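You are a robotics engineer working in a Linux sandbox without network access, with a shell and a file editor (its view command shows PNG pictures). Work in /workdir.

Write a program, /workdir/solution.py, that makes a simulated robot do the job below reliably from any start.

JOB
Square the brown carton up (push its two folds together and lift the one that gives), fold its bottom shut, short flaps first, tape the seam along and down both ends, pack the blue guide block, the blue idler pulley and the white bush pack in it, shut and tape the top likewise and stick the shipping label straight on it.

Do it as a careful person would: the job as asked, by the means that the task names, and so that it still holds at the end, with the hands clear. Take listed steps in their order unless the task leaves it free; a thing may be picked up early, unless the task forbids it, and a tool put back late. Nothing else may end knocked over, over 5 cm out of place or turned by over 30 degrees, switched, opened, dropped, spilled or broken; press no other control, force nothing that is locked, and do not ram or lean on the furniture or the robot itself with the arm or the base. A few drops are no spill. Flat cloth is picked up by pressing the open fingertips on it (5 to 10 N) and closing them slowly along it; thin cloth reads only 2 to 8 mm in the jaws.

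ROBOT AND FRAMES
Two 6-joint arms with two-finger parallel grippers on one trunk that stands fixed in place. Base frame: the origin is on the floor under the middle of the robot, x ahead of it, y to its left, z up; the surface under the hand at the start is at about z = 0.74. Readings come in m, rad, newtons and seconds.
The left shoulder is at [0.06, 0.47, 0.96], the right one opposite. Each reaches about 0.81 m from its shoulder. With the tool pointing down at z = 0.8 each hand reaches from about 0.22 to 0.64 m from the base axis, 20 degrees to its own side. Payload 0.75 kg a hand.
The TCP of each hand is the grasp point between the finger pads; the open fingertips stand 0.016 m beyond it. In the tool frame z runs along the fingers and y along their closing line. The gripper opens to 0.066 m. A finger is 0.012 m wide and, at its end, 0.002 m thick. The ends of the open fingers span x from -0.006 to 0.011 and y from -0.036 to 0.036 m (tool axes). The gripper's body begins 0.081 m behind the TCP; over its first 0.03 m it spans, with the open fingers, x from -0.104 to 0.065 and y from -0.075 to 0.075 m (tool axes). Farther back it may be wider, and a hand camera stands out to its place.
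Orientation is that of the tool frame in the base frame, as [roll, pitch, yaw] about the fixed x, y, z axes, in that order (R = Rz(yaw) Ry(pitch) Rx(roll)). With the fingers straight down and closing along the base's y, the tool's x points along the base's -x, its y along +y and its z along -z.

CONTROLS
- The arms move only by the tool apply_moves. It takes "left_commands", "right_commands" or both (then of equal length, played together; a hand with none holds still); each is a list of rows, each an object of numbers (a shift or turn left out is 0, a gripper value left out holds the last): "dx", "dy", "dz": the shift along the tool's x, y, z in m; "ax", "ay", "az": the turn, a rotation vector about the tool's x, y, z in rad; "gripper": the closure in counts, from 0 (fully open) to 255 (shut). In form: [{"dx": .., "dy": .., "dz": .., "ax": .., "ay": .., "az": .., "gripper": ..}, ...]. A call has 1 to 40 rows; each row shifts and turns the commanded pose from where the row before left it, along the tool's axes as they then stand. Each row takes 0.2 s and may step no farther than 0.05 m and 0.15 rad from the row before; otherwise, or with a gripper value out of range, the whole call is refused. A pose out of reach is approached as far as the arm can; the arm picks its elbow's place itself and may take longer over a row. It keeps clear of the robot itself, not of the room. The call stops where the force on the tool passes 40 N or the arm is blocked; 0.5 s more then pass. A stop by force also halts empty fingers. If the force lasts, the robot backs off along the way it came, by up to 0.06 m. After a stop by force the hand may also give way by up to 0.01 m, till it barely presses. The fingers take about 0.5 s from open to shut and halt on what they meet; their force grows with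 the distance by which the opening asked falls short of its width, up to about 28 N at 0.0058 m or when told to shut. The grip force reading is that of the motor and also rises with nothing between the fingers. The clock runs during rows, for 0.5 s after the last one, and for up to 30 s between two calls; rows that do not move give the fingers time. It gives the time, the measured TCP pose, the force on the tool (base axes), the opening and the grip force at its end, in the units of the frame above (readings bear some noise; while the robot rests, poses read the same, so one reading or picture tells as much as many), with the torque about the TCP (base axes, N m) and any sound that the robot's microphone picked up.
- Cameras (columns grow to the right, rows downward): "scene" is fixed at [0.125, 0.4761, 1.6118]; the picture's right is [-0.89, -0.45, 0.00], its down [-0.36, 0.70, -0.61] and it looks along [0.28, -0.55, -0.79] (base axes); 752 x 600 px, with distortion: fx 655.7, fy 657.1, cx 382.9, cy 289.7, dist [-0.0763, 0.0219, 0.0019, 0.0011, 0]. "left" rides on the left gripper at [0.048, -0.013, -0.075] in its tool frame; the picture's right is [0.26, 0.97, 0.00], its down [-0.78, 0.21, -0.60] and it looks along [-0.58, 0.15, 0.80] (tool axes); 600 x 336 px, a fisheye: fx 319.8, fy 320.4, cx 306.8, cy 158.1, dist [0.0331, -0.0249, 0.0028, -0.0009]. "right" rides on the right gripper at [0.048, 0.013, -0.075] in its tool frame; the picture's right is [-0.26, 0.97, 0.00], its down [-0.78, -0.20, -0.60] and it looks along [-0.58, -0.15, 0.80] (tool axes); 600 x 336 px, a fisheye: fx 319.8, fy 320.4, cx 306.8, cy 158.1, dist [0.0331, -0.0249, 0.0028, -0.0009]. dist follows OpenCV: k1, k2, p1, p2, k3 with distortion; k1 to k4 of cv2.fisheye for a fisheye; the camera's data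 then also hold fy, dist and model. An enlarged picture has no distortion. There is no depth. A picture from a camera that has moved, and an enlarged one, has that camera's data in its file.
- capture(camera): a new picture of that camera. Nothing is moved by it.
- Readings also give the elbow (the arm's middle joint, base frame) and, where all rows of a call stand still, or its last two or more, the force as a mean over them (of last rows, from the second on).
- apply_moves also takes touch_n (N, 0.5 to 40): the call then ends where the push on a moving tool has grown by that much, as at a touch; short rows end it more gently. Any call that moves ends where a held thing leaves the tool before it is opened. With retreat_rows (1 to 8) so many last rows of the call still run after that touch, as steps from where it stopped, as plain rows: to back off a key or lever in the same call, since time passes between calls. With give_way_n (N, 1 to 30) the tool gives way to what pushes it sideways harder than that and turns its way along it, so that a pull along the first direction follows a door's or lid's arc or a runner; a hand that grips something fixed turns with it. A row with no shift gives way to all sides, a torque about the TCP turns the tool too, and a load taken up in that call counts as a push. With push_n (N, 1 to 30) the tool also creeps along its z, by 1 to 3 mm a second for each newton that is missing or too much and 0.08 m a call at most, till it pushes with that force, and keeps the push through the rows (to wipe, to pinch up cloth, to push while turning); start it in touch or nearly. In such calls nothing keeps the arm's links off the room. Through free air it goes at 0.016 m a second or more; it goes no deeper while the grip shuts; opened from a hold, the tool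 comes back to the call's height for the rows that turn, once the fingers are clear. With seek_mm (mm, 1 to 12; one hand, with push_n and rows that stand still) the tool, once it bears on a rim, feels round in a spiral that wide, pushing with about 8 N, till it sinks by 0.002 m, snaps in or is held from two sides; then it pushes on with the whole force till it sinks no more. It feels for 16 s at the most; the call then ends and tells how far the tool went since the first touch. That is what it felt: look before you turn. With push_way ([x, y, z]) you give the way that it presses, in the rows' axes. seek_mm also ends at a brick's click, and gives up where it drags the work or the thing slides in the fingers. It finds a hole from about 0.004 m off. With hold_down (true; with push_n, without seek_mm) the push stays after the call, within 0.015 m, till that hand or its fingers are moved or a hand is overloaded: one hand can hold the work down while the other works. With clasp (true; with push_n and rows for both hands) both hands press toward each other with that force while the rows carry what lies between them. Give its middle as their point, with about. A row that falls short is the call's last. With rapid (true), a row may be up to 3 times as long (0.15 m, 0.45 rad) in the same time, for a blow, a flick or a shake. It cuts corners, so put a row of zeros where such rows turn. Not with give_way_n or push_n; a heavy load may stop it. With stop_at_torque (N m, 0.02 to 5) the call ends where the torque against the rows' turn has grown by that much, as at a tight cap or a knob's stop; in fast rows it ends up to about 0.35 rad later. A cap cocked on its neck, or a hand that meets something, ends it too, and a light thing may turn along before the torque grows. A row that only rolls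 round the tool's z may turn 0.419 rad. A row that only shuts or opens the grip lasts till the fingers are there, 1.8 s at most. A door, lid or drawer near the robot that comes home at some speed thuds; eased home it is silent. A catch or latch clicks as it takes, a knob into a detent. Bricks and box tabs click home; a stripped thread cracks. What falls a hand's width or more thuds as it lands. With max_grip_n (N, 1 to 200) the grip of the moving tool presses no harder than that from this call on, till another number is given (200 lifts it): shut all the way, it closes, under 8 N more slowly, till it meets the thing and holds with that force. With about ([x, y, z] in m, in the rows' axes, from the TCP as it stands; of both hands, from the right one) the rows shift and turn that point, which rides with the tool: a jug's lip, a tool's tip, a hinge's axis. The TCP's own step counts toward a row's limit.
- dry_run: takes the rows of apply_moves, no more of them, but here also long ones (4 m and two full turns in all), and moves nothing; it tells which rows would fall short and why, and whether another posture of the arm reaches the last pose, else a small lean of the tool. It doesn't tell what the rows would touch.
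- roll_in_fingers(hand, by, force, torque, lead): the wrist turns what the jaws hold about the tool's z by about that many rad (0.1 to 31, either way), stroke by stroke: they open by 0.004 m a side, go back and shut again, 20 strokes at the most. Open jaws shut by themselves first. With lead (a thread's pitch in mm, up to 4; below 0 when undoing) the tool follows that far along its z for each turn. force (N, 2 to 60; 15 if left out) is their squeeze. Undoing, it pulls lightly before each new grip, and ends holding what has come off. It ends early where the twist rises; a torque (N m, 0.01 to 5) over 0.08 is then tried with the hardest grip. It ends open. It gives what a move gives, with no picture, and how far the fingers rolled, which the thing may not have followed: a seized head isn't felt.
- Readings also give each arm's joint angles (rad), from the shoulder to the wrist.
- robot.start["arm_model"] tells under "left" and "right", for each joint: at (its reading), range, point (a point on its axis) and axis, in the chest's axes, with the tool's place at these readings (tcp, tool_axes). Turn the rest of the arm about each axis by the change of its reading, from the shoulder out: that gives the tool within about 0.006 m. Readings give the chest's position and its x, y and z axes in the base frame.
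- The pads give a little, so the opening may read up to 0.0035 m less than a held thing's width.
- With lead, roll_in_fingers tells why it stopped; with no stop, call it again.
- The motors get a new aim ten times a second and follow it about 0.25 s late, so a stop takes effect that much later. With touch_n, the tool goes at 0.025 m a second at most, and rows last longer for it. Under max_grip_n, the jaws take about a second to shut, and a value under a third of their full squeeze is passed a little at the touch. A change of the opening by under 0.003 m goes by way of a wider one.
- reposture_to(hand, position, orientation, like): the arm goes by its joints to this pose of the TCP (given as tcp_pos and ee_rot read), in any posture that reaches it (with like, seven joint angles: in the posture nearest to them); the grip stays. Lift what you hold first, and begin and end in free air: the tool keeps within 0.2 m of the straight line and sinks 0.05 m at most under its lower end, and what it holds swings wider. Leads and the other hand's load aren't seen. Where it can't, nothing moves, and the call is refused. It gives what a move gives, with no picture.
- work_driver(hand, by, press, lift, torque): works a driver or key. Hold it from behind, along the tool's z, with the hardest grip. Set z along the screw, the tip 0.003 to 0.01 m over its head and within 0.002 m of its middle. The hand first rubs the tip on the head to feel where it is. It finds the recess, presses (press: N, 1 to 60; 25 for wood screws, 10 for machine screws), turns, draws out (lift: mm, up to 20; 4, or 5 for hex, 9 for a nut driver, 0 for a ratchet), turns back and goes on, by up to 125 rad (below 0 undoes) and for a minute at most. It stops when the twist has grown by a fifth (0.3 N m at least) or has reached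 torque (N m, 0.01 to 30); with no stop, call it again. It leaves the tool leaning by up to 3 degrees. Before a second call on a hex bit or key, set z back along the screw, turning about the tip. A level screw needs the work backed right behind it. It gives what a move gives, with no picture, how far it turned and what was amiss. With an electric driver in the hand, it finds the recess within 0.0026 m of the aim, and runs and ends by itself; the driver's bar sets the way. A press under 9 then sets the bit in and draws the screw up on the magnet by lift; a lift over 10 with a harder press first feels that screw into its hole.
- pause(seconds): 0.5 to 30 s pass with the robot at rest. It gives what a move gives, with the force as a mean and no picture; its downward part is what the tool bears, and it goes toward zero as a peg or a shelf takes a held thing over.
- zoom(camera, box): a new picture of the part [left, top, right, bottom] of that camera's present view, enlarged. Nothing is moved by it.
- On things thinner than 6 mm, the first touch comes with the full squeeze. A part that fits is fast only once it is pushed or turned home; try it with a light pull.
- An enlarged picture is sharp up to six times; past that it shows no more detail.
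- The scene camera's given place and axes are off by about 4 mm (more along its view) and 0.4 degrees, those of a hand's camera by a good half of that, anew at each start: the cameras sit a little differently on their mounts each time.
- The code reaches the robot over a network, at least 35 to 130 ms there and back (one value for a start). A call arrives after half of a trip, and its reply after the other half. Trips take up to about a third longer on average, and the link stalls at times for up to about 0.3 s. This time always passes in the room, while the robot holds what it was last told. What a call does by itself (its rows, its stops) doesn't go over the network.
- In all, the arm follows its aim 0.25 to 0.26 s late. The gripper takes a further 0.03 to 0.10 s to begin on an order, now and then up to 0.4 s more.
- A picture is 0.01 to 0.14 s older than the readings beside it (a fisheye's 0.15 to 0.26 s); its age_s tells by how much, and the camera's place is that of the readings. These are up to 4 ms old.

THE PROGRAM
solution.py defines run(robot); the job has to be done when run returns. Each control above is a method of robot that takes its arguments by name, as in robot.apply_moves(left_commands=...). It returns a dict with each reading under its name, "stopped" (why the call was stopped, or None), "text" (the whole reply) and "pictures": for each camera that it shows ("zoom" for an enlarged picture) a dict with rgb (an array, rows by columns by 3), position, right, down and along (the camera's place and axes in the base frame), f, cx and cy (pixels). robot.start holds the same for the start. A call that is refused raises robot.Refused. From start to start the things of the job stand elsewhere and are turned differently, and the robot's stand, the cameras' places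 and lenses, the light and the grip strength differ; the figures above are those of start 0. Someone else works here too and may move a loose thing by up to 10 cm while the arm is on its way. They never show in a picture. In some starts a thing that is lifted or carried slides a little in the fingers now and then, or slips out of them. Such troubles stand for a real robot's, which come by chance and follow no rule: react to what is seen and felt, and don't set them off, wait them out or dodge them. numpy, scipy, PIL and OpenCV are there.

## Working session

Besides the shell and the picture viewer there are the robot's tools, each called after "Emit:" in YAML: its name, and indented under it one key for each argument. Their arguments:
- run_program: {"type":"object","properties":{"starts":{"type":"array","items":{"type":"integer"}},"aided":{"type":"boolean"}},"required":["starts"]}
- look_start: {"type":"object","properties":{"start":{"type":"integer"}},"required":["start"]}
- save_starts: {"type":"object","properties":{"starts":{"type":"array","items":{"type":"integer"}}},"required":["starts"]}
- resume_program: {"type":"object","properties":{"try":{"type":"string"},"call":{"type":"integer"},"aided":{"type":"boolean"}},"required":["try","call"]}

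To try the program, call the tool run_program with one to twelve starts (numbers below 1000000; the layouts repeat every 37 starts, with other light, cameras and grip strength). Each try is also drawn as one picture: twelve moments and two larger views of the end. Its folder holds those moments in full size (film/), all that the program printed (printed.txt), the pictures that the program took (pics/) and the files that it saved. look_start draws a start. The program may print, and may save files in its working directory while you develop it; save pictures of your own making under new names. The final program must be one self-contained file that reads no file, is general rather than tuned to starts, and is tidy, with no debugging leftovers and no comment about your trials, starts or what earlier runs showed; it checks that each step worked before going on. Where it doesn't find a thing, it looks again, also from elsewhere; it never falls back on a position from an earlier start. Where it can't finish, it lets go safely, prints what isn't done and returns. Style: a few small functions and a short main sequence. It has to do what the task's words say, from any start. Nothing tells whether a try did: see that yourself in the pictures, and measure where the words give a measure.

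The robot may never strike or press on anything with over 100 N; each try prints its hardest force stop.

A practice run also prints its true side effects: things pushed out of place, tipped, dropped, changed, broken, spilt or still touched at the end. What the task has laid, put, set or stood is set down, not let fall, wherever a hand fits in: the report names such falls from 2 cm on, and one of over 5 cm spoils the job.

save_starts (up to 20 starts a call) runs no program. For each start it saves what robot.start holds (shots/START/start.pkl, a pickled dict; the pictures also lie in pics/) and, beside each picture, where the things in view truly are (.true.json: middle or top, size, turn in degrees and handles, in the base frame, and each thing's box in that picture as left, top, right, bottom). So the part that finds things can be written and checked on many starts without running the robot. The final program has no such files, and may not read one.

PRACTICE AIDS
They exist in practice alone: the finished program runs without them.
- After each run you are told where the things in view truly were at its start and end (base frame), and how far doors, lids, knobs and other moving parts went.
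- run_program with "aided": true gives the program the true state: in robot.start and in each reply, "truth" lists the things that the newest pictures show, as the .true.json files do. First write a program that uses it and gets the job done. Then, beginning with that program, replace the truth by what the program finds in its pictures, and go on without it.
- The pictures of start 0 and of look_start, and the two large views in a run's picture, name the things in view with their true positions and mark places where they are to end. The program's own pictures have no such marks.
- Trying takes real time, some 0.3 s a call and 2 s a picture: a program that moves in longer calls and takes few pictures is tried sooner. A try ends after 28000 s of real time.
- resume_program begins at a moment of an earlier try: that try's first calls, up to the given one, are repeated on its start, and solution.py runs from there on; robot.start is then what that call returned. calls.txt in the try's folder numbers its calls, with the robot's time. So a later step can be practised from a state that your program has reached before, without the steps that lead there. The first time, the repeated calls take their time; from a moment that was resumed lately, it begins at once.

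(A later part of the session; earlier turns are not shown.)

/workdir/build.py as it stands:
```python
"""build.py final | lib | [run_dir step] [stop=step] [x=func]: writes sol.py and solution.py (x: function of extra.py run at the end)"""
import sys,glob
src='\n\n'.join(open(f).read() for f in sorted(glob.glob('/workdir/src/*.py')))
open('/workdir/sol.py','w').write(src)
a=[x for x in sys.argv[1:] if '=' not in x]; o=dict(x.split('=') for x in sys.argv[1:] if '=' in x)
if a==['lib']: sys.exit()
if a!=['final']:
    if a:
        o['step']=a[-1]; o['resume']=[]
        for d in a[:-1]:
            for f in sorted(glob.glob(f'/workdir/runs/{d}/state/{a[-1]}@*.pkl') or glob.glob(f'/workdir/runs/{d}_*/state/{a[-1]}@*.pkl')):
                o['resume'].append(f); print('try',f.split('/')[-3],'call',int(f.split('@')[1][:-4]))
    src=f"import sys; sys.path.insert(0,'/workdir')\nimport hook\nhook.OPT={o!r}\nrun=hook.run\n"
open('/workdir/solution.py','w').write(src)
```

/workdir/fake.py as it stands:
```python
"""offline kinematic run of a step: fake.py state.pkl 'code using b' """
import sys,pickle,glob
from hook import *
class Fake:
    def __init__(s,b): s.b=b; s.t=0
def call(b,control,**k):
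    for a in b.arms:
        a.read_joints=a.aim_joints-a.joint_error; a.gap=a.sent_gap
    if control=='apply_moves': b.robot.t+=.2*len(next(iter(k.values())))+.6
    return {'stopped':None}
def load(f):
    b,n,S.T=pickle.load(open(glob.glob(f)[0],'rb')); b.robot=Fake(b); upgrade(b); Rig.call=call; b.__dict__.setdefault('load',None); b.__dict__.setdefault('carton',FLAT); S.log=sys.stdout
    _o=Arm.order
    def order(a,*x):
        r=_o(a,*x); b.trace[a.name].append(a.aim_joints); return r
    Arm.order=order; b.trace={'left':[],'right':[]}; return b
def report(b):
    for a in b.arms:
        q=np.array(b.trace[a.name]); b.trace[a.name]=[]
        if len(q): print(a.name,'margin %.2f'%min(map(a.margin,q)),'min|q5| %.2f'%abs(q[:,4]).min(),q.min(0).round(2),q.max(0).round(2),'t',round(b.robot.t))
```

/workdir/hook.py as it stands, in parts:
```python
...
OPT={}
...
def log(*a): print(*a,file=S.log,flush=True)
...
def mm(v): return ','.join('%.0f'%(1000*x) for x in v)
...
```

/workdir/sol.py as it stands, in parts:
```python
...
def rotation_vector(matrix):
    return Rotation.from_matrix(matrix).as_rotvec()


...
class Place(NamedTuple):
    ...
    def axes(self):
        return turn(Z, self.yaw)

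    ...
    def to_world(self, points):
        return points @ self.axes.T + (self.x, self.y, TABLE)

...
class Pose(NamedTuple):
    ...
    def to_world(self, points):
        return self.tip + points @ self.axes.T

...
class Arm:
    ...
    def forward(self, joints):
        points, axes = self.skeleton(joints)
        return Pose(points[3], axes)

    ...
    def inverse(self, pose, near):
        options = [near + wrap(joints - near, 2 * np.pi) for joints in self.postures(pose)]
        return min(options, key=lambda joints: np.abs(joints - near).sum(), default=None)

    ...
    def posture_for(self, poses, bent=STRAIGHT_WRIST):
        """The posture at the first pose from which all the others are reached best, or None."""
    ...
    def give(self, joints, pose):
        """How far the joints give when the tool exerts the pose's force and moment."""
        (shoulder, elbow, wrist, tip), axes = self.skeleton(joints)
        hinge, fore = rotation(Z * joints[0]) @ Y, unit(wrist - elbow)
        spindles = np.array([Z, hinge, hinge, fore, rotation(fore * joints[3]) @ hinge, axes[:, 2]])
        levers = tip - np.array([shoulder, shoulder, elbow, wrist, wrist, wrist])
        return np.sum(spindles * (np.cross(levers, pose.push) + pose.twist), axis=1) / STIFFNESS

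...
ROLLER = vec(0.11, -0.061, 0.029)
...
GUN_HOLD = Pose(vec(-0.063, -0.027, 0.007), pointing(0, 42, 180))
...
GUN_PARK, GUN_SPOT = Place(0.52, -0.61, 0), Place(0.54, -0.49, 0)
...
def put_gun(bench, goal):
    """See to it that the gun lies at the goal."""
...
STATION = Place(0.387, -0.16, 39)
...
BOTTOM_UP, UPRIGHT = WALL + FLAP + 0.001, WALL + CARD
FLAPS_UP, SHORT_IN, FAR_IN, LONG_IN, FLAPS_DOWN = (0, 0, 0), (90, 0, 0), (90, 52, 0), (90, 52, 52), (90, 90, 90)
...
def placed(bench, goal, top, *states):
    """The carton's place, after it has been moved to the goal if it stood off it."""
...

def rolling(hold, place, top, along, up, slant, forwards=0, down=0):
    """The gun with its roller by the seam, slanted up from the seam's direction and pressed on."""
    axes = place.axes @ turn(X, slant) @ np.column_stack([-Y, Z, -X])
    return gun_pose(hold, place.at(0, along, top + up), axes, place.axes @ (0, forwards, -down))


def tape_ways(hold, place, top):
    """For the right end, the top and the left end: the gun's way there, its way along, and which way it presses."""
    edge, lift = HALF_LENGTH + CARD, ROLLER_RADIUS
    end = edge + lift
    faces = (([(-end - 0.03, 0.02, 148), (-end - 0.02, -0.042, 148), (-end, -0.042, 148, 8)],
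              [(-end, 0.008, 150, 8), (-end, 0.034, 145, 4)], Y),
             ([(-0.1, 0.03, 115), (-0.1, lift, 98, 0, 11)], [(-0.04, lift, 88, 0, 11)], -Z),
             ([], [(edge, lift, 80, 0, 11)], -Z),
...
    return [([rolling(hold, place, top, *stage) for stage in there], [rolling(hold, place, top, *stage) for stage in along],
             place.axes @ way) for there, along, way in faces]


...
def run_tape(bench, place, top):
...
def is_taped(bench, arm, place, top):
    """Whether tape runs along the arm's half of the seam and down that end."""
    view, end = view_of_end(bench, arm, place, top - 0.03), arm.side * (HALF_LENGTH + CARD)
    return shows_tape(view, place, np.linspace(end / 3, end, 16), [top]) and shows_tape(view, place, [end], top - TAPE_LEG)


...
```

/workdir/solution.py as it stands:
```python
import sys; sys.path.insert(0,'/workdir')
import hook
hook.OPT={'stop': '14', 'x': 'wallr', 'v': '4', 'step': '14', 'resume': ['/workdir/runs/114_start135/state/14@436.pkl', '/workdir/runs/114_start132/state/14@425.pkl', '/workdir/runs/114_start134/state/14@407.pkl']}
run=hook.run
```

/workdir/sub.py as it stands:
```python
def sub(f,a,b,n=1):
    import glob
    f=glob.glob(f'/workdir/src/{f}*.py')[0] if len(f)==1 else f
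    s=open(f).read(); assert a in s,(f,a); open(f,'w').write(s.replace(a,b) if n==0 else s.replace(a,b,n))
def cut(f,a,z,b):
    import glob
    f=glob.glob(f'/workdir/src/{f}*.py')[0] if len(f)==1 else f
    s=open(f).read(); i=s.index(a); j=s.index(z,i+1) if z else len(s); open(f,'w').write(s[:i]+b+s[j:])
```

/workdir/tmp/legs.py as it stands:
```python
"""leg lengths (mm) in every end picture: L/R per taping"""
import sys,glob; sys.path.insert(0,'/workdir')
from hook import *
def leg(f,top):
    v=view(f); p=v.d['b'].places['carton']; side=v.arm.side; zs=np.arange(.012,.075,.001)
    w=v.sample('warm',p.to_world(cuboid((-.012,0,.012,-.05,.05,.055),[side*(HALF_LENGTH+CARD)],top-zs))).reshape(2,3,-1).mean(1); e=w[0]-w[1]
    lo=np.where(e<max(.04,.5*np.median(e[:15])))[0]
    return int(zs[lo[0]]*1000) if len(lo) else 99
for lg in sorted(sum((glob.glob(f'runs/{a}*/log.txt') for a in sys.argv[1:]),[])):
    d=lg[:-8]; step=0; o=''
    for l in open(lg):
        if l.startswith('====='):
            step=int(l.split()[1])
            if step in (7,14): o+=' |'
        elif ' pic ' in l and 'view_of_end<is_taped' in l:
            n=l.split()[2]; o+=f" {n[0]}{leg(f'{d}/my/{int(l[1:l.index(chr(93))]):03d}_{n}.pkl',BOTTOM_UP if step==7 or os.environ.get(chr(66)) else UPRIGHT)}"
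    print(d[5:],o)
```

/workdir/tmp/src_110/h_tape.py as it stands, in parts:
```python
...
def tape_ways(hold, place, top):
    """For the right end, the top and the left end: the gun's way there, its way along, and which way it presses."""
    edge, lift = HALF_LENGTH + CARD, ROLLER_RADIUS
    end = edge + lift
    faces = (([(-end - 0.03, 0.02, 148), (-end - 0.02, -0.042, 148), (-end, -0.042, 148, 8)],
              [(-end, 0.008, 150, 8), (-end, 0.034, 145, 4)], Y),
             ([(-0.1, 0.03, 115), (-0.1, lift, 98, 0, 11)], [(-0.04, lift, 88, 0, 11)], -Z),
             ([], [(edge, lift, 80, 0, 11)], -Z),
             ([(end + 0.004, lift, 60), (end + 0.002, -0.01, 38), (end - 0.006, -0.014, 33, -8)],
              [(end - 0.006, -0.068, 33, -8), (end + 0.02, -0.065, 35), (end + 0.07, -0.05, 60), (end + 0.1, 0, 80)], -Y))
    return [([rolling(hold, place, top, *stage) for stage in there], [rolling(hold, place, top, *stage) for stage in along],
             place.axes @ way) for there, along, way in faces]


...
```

```bash
cd /workdir && python3 - <<'E'
from sub import *
sub('h',"""             ([(end + 0.004, lift, 60), (end + 0.002, -0.01, 38), (end - 0.006, -0.014, 33, -8)],
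              [(end - 0.006, -0.068, 33, -8), (end + 0.02, -0.065, 35), (end + 0.07, -0.05, 60), (end + 0.1, 0, 80)], -Y))""",
"""             ([(end + 0.008, lift, 62), (end + 0.008, 0, 29), (end, 0, 29), (end, 0, 29), (end, -0.002, 29, -9.5)],
              [*[(end, -0.054, 29, -9.5)] * 2, (end + 0.02, -0.054, 33), (end + 0.07, -0.05, 60), (end + 0.1, 0, 80)], -0.7 * Y))""")
E
cat >> extra.py <<'E'

def wallr(b):
    top=UPRIGHT if int(OPT['step'])==14 else BOTTOM_UP
    place=placed(b,STATION,top,LONG_IN)
    for i in range(int(OPT['v'])):
        run_tape(b,place,top); put_gun(b,GUN_PARK); place=placed(b,STATION,top,FLAPS_DOWN)
        if not i: is_taped(b,b.left,place,top)
E
cat > tmp/wb.py <<'E'
import sys,glob,re
for lg in sorted(sum((glob.glob(f'runs/{a}*/log.txt') for a in sys.argv[1:]),[])):
    A=list(open(lg)); H={int(l.split()[2]):l.split("'")[3] for l in A if "'heard'" in l}
    L=[l for l in A if 'roll_tape' in l and l[0]=='[']
    for i,l in enumerate(L):
        if 'roll_tape<run_tape' not in l: continue
        o=''
        for l in L[i+3:i+5]:
            m=re.search(r'\| r \S+ e (\S+) f \S+ (o\d+) ROLLER (\S+) sl(\d+) hand(\d+) F (\S+) t(\d+)',l); n=int(l[1:l.index(']')])
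            if m: o+=' | %-10s %s %-11s d%-2d'%(m[1],m[2],m[3],int(m[4])-int(m[5]))
        print(lg[14:-8].ljust(3),o,*[''.join(w.strip()[0] for w in H.get(k,'-').split(',')) for k in (n-1,n,n+1)])
E
python3 tmp/wb.py 114_start13[0245]; python3 build.py 114_start135 114_start132 114_start134 14 stop=14 x=wallr v=4
```

```text
130  | 1,1,-4     o23 3,135,-28   d5  | 1,1,-5     o23 3,135,-28   d5  r - rs
130  | -0,-1,-8   o23 -1,137,-27  d5  | 1,-1,-9    o23 -0,136,-25  d4  r - rsrs
132  | 7,-3,-5    o22 -10,136,-23 d3  | 10,-6,-12  o23 -16,136,-35 d6  r - s
132  | 3,-4,-10   o23 -14,136,-29 d3  | 5,-9,-17   o23 -28,137,-42 d7  r - s
134  | 9,-4,-5    o24 -16,137,-37 d8  | 11,-7,-11  o25 -25,136,-46 d9  r - s
134  | 5,-4,-9    o24 -6,137,-35  d7  | 8,-9,-15   o25 -22,138,-49 d10 r - srs
135  | 3,-1,-8    o22 -3,135,-32  d3  | 3,-1,-11   o23 -4,136,-36  d4  r - rs
135  | 6,-2,-7    o23 -19,135,-28 d4  | 8,-7,-12   o23 -29,134,-36 d6  r - s
try 114_start135 call 436
try 114_start132 call 425
try 114_start134 call 407
```

Emit:
resume_program:
  try: "114_start134"
  call: 407
  aided: true

```text
start 134: the program ran to its end; ended at 1498 s after 169 calls; force stops 0; side effects: none; picture: runs/121_start134/film.png
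truly, at the start (base frame, m): brown carton middle [0.42, -0.115, 0.742], turned -90.0 degrees; blue guide block middle [0.313, 0.138, 0.754], turned 2.0 degrees; brown carton inside top [0.375, -0.115, 0.828], turned -90.0 degrees; blue idler pulley middle [0.474, 0.243, 0.753], turned 91.0 degrees; white bush pack middle [0.432, 0.102, 0.755], turned 138.0 degrees; shipping label middle [0.535, 0.12, 0.815], turned -90.0 degrees; brown carton left bottom flap middle [0.33, -0.08, 0.749], turned to 0.0 degrees (shut 90.0, open 0.0); brown carton front bottom flap middle [0.326, -0.115, 0.742], turned to 0.0 degrees (shut 90.0, open 0.0); brown carton left wall middle [0.42, -0.08, 0.749], turned to 2.0 degrees (shut 90.0, open 0.0); brown carton back bottom flap middle [0.326, -0.285, 0.752], turned to 0.0 degrees (shut 90.0, open 0.0); brown carton left top flap middle [0.51, -0.08, 0.749], turned to 0.0 degrees (shut 90.0, open 0.0); brown carton front top flap middle [0.514, -0.115, 0.742], turned to 0.0 degrees (shut 90.0, open 0.0); brown carton back wall middle [0.42, -0.285, 0.752], turned to 178.0 degrees (shut 90.0, open 0.0); brown carton right bottom flap middle [0.33, -0.32, 0.745], turned to -0.0 degrees (shut 90.0, open 0.0); brown carton right wall middle [0.42, -0.32, 0.745], turned to 2.0 degrees (shut 90.0, open 0.0); brown carton back top flap middle [0.514, -0.285, 0.752], turned to 0.0 degrees (shut 90.0, open 0.0)
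truly, at the end (base frame, m): brown carton middle [0.468, -0.11, 0.792], turned -54.0 degrees; shipping label middle [0.535, 0.12, 0.815], turned -90.0 degrees; brown carton back wall middle [0.33, -0.215, 0.792], turned to 91.1 degrees (shut 90.0, open 0.0); brown carton back top flap middle [0.365, -0.189, 0.843], turned to 90.2 degrees (shut 90.0, open 0.0); brown carton left top flap middle [0.353, -0.098, 0.838], turned to 91.0 degrees (shut 90.0, open 0.0)
truly, parts that move: brown carton left bottom flap turns from 90 (shut) to 0 (open) degrees: 0 at the start, 0 to 0 on the way, 0 at the end; brown carton front bottom flap turns from 90 (shut) to 0 (open) degrees: 0 at the start, 0 to 0 on the way, 0 at the end; brown carton left wall turns from 90 (shut) to 0 (open) degrees: 2 at the start, 2 to 88.9 on the way, 88.9 at the end; brown carton back bottom flap turns from 90 (shut) to 0 (open) degrees: 0 at the start, 0 to 0 on the way, 0 at the end; brown carton left top flap turns from 90 (shut) to 0 (open) degrees: 0 at the start, 0 to 91.2 on the way, 91 at the end; brown carton front top flap turns from 90 (shut) to 0 (open) degrees: 0 at the start, 0 to 90.3 on the way, 90.3 at the end; brown carton back wall turns from 90 (shut) to 0 (open) degrees: 178 at the start, 91.1 to 178 on the way, 91.1 at the end; brown carton right bottom flap turns from 90 (shut) to 0 (open) degrees: -0 at the start, -0 to -0 on the way, -0 at the end
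DONE 1498s call 576 C 399,-162,792 y36 up90 p-0 w89 bt90 lt91
```

Emit:
resume_program:
  try: "114_start135"
  call: 436
  aided: true

```text
start 135: the program ran to its end; ended at 1617 s after 219 calls; force stops 0; side effects: none; picture: runs/122_start135/film.png
truly, at the start (base frame, m): brown carton middle [0.42, -0.065, 0.742], turned -90.0 degrees; blue guide block middle [0.425, 0.102, 0.754], turned -81.0 degrees; brown carton inside top [0.375, -0.065, 0.828], turned -90.0 degrees; blue idler pulley middle [0.292, 0.272, 0.753], turned 116.0 degrees; white bush pack middle [0.423, 0.201, 0.755], turned 147.0 degrees; shipping label middle [0.535, 0.17, 0.815], turned -90.0 degrees; label feeder middle [0.561, 0.17, 0.777], turned -90.0 degrees; brown carton left bottom flap middle [0.33, -0.03, 0.749], turned to 0.0 degrees (shut 90.0, open 0.0); brown carton front bottom flap middle [0.326, -0.065, 0.742], turned to 0.0 degrees (shut 90.0, open 0.0); brown carton left wall middle [0.42, -0.03, 0.749], turned to 2.0 degrees (shut 90.0, open 0.0); brown carton back bottom flap middle [0.326, -0.235, 0.752], turned to 0.0 degrees (shut 90.0, open 0.0); brown carton back wall middle [0.42, -0.235, 0.752], turned to 178.0 degrees (shut 90.0, open 0.0); brown carton left top flap middle [0.51, -0.03, 0.749], turned to 0.0 degrees (shut 90.0, open 0.0); brown carton front top flap middle [0.514, -0.065, 0.742], turned to 0.0 degrees (shut 90.0, open 0.0); brown carton right bottom flap middle [0.33, -0.27, 0.745], turned to -0.0 degrees (shut 90.0, open 0.0); brown carton right wall middle [0.42, -0.27, 0.745], turned to 2.0 degrees (shut 90.0, open 0.0)
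truly, at the end (base frame, m): brown carton middle [0.464, -0.107, 0.792], turned -53.0 degrees; shipping label middle [0.535, 0.17, 0.815], turned -90.0 degrees; red tape gun middle [0.494, -0.623, 0.769], turned 0.0 degrees; label feeder middle [0.561, 0.17, 0.777], turned -90.0 degrees
truly, parts that move: brown carton left bottom flap turns from 90 (shut) to 0 (open) degrees: 0 at the start, 0 to 89.8 on the way, 89.8 at the end; brown carton front bottom flap turns from 90 (shut) to 0 (open) degrees: 0 at the start, 0 to 0 on the way, 0 at the end; brown carton left wall turns from 90 (shut) to 0 (open) degrees: 2 at the start, 2 to 88.8 on the way, 88.8 at the end; brown carton back bottom flap turns from 90 (shut) to 0 (open) degrees: 0 at the start, 0 to 0 on the way, 0 at the end; brown carton back wall turns from 90 (shut) to 0 (open) degrees: 178 at the start, 91.2 to 178 on the way, 91.2 at the end; brown carton left top flap turns from 90 (shut) to 0 (open) degrees: 0 at the start, 0 to 91.9 on the way, 91.7 at the end; brown carton front top flap turns from 90 (shut) to 0 (open) degrees: 0 at the start, 0 to 90.4 on the way, 90.3 at the end; brown carton right bottom flap turns from 90 (shut) to 0 (open) degrees: -0 at the start, -0 to -0 on the way, -0 at the end
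  ! call 468 lay_gun<put_gun stopped in row 1 (right hand): the held thing left the tool {}
  ! call 529 run_tape<wallr stopped in row 13 (right hand): the held thing left the tool {}
DONE 1617s call 655 C? 395,-161,792 y37 up90 p0 w89
```

```bash
cd /workdir && python3 tmp/wb.py 121 122; python3 tmp/legs.py 121 122
```

```text
134  | 14,-6,-10  o24 -13,136,-26 d8  | 12,-8,-16  o24 -13,136,-32 d8  r - rsrs
134  | 15,-7,-12  o24 -5,136,-25  d7  | 14,-10,-15 o24 -10,136,-29 d8  r - rsrs
134  | 14,-6,-9   o24 2,137,-24   d7  | 14,-10,-16 o25 -9,138,-34  d9  r - rsrs
134  | 19,-8,-12  o24 -31,134,-23 d6  | 21,-15,-16 o24 -41,133,-33 d10 - - s
135  | 4,-3,-9    o23 -11,136,-20 d3  | 7,-6,-13   o23 -22,136,-26 d6  r - s
135  | 5,-1,-12   o22 2,136,-12   d0  | 5,-1,-12   o22 5,137,-13   d1  r - rsrs
135  | 1,-2,-11   o22 3,135,-15   d1  | 1,-1,-11   o22 4,136,-16   d2  r - rsrs
121_start134  l99
122_start135  l43
```

```bash
cd /workdir && python3 - <<'E'
from sub import *
sub('h',"""def rolling(hold, place, top, along, up, slant, forwards=0, down=0):""","""def rolling(hold, place, top, along, up, slant, forwards=0, down=0, across=0):""")
sub('h',"""place.axes @ (0, forwards, -down))""","""place.axes @ (across, forwards, -down))""")
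sub('h',"""(end, -0.002, 29, -9.5)],""","""(end, -0.002, 29, -9.5, 0, -2)],""")
sub('h',"""[*[(end, -0.054, 29, -9.5)] * 2,""","""[*[(end, -0.054, 29, -9.5, 0, -1)] * 2,""")
E
python3 build.py 114_start135 114_start132 114_start134 14 stop=14 x=wallr v=4; python3 - <<'E'
from fake import *
b=load('runs/114_start132/state/7@*'); a=b.right
for top in UPRIGHT,:
    w=tape_ways(GUN_HOLD,STATION,top)
    q=a.posture_for(w[0][0])
    for there,along,push in w:
        for p in there+along[:1]: q=a.inverse(p,q)
    rel=(ROLLER-GUN_HOLD.tip)@GUN_HOLD.axes; R=lambda *f:rolling(GUN_HOLD,STATION,top,.1365,-.054,29,*f)
    for f in (-4,0,0),(0,0,-1),(0,1,0):
        P=a.forward(q+a.give(q,R(*f))-a.give(q,R()))
        print(f,'roller',mm((P.to_world(rel)-R().to_world(rel))@STATION.axes),'tip',mm((P.tip-R().tip)@STATION.axes),'rot',np.degrees(rotation_vector(P.axes@R().axes.T))@STATION.axes)
E
```

```text
try 114_start135 call 436
try 114_start132 call 425
try 114_start134 call 407
(-4, 0, 0) roller 2,-15,3 tip 6,-12,-2 rot [-1.712  1.35  -0.765]
(0, 0, -1) roller -1,0,-0 tip -1,1,-1 rot [-0.102  0.236  0.079]
(0, 1, 0) roller -0,1,-2 tip -0,-0,-1 rot [ 0.378 -0.195 -0.231]
```

Emit:
resume_program:
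  try: "114_start134"
  call: 407
  aided: true

```text
start 134: the program ran to its end; ended at 1500 s after 169 calls; force stops 0; side effects: none; picture: runs/123_start134/film.png
truly, at the start (base frame, m): brown carton middle [0.42, -0.115, 0.742], turned -90.0 degrees; blue guide block middle [0.313, 0.138, 0.754], turned 2.0 degrees; brown carton inside top [0.375, -0.115, 0.828], turned -90.0 degrees; blue idler pulley middle [0.474, 0.243, 0.753], turned 91.0 degrees; white bush pack middle [0.432, 0.102, 0.755], turned 138.0 degrees; shipping label middle [0.535, 0.12, 0.815], turned -90.0 degrees; brown carton left bottom flap middle [0.33, -0.08, 0.749], turned to 0.0 degrees (shut 90.0, open 0.0); brown carton front bottom flap middle [0.326, -0.115, 0.742], turned to 0.0 degrees (shut 90.0, open 0.0); brown carton left wall middle [0.42, -0.08, 0.749], turned to 2.0 degrees (shut 90.0, open 0.0); brown carton back bottom flap middle [0.326, -0.285, 0.752], turned to 0.0 degrees (shut 90.0, open 0.0); brown carton left top flap middle [0.51, -0.08, 0.749], turned to 0.0 degrees (shut 90.0, open 0.0); brown carton front top flap middle [0.514, -0.115, 0.742], turned to 0.0 degrees (shut 90.0, open 0.0); brown carton back wall middle [0.42, -0.285, 0.752], turned to 178.0 degrees (shut 90.0, open 0.0); brown carton right bottom flap middle [0.33, -0.32, 0.745], turned to -0.0 degrees (shut 90.0, open 0.0); brown carton right wall middle [0.42, -0.32, 0.745], turned to 2.0 degrees (shut 90.0, open 0.0); brown carton back top flap middle [0.514, -0.285, 0.752], turned to 0.0 degrees (shut 90.0, open 0.0)
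truly, at the end (base frame, m): brown carton middle [0.467, -0.11, 0.792], turned -54.0 degrees; shipping label middle [0.535, 0.12, 0.815], turned -90.0 degrees; brown carton back wall middle [0.329, -0.216, 0.792], turned to 91.2 degrees (shut 90.0, open 0.0); brown carton back top flap middle [0.364, -0.19, 0.843], turned to 90.2 degrees (shut 90.0, open 0.0); brown carton left top flap middle [0.352, -0.099, 0.838], turned to 91.0 degrees (shut 90.0, open 0.0)
truly, parts that move: brown carton left bottom flap turns from 90 (shut) to 0 (open) degrees: 0 at the start, 0 to 0 on the way, 0 at the end; brown carton front bottom flap turns from 90 (shut) to 0 (open) degrees: 0 at the start, 0 to 0 on the way, 0 at the end; brown carton left wall turns from 90 (shut) to 0 (open) degrees: 2 at the start, 2 to 88.8 on the way, 88.8 at the end; brown carton back bottom flap turns from 90 (shut) to 0 (open) degrees: 0 at the start, 0 to 0 on the way, 0 at the end; brown carton left top flap turns from 90 (shut) to 0 (open) degrees: 0 at the start, 0 to 91.2 on the way, 91 at the end; brown carton front top flap turns from 90 (shut) to 0 (open) degrees: 0 at the start, 0 to 90.3 on the way, 90.3 at the end; brown carton back wall turns from 90 (shut) to 0 (open) degrees: 178 at the start, 91.2 to 178 on the way, 91.2 at the end; brown carton right bottom flap turns from 90 (shut) to 0 (open) degrees: -0 at the start, -0 to -0 on the way, -0 at the end
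DONE 1499s call 576 C 398,-163,792 y36 up90 p-0 w89 bt90 lt91
```

Emit:
resume_program:
  try: "114_start135"
  call: 436
  aided: true

```text
start 135: the program ran to its end; ended at 1528 s after 174 calls; force stops 0; side effects: none; picture: runs/124_start135/film.png
truly, at the start (base frame, m): brown carton middle [0.42, -0.065, 0.742], turned -90.0 degrees; blue guide block middle [0.425, 0.102, 0.754], turned -81.0 degrees; brown carton inside top [0.375, -0.065, 0.828], turned -90.0 degrees; blue idler pulley middle [0.292, 0.272, 0.753], turned 116.0 degrees; white bush pack middle [0.423, 0.201, 0.755], turned 147.0 degrees; shipping label middle [0.535, 0.17, 0.815], turned -90.0 degrees; label feeder middle [0.561, 0.17, 0.777], turned -90.0 degrees; brown carton left bottom flap middle [0.33, -0.03, 0.749], turned to 0.0 degrees (shut 90.0, open 0.0); brown carton front bottom flap middle [0.326, -0.065, 0.742], turned to 0.0 degrees (shut 90.0, open 0.0); brown carton left wall middle [0.42, -0.03, 0.749], turned to 2.0 degrees (shut 90.0, open 0.0); brown carton back bottom flap middle [0.326, -0.235, 0.752], turned to 0.0 degrees (shut 90.0, open 0.0); brown carton back wall middle [0.42, -0.235, 0.752], turned to 178.0 degrees (shut 90.0, open 0.0); brown carton left top flap middle [0.51, -0.03, 0.749], turned to 0.0 degrees (shut 90.0, open 0.0); brown carton front top flap middle [0.514, -0.065, 0.742], turned to 0.0 degrees (shut 90.0, open 0.0); brown carton right bottom flap middle [0.33, -0.27, 0.745], turned to -0.0 degrees (shut 90.0, open 0.0); brown carton right wall middle [0.42, -0.27, 0.745], turned to 2.0 degrees (shut 90.0, open 0.0)
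truly, at the end (base frame, m): brown carton middle [0.465, -0.109, 0.792], turned -54.0 degrees; shipping label middle [0.535, 0.17, 0.815], turned -90.0 degrees; red tape gun middle [0.491, -0.625, 0.769], turned -1.0 degrees; label feeder middle [0.561, 0.17, 0.777], turned -90.0 degrees
truly, parts that move: brown carton left bottom flap turns from 90 (shut) to 0 (open) degrees: 0 at the start, 0 to 89.8 on the way, 89.8 at the end; brown carton front bottom flap turns from 90 (shut) to 0 (open) degrees: 0 at the start, 0 to 0 on the way, 0 at the end; brown carton left wall turns from 90 (shut) to 0 (open) degrees: 2 at the start, 2 to 88.8 on the way, 88.8 at the end; brown carton back bottom flap turns from 90 (shut) to 0 (open) degrees: 0 at the start, 0 to 0 on the way, 0 at the end; brown carton back wall turns from 90 (shut) to 0 (open) degrees: 178 at the start, 91.2 to 178 on the way, 91.2 at the end; brown carton left top flap turns from 90 (shut) to 0 (open) degrees: 0 at the start, 0 to 91.9 on the way, 91.7 at the end; brown carton front top flap turns from 90 (shut) to 0 (open) degrees: 0 at the start, 0 to 90.4 on the way, 90.3 at the end; brown carton right bottom flap turns from 90 (shut) to 0 (open) degrees: -0 at the start, -0 to -0 on the way, -0 at the end
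DONE 1527s call 610 C? 396,-162,792 y36 up90 p0 w89
```

```bash
cd /workdir; python3 tmp/wb.py 123 124; python3 tmp/legs.py 123 124
```

```text
134  | 14,-8,-12  o24 -21,137,-33 d9  | 14,-12,-18 o25 -31,136,-40 d11 r - s
134  | 14,-7,-13  o24 -5,136,-26  d7  | 15,-12,-18 o25 -20,137,-37 d9  r - rsrs
134  | 15,-7,-13  o24 -10,136,-27 d8  | 16,-13,-18 o25 -22,136,-38 d10 - r s
134  | 14,-6,-17  o24 -1,136,-26  d6  | 13,-10,-18 o24 -3,137,-30  d7  - r rsrs
135  | 0,-1,-7    o22 -8,136,-18  d3  | 1,-2,-9    o22 -11,136,-21 d4  r - s
135  | 6,-3,-13   o22 2,136,-12   d1  | 6,-6,-17   o22 3,135,-18   d2  r - rsrs
135  | 5,-5,-14   o22 -3,136,-11  d1  | 5,-7,-18   o22 -3,136,-15  d1  r - rsrs
135  | 7,-5,-11   o22 -6,136,-16  d3  | 12,-9,-14  o23 -23,136,-26 d6  r - s
123_start134  l43
124_start135  l40
```

```bash
cd /workdir && cp tmp/src_110/h_tape.py src/h_tape.py && python3 - <<'E'
from sub import *
sub('h',"""             ([(end + 0.004, lift, 60), (end + 0.002, -0.01, 38), (end - 0.006, -0.014, 33, -8)],
              [(end - 0.006, -0.068, 33, -8), (end + 0.02, -0.065, 35),""",
"""             ([(end + 0.004, lift, 60), (end + 0.006, -0.01, 38), (end + 0.004, -0.03, 34), (end - 0.006, -0.034, 33, -8)],
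              [(end - 0.006, -0.062, 33, -8), (end + 0.02, -0.06, 35),""")
E
python3 build.py
```

```text
(no output)
```

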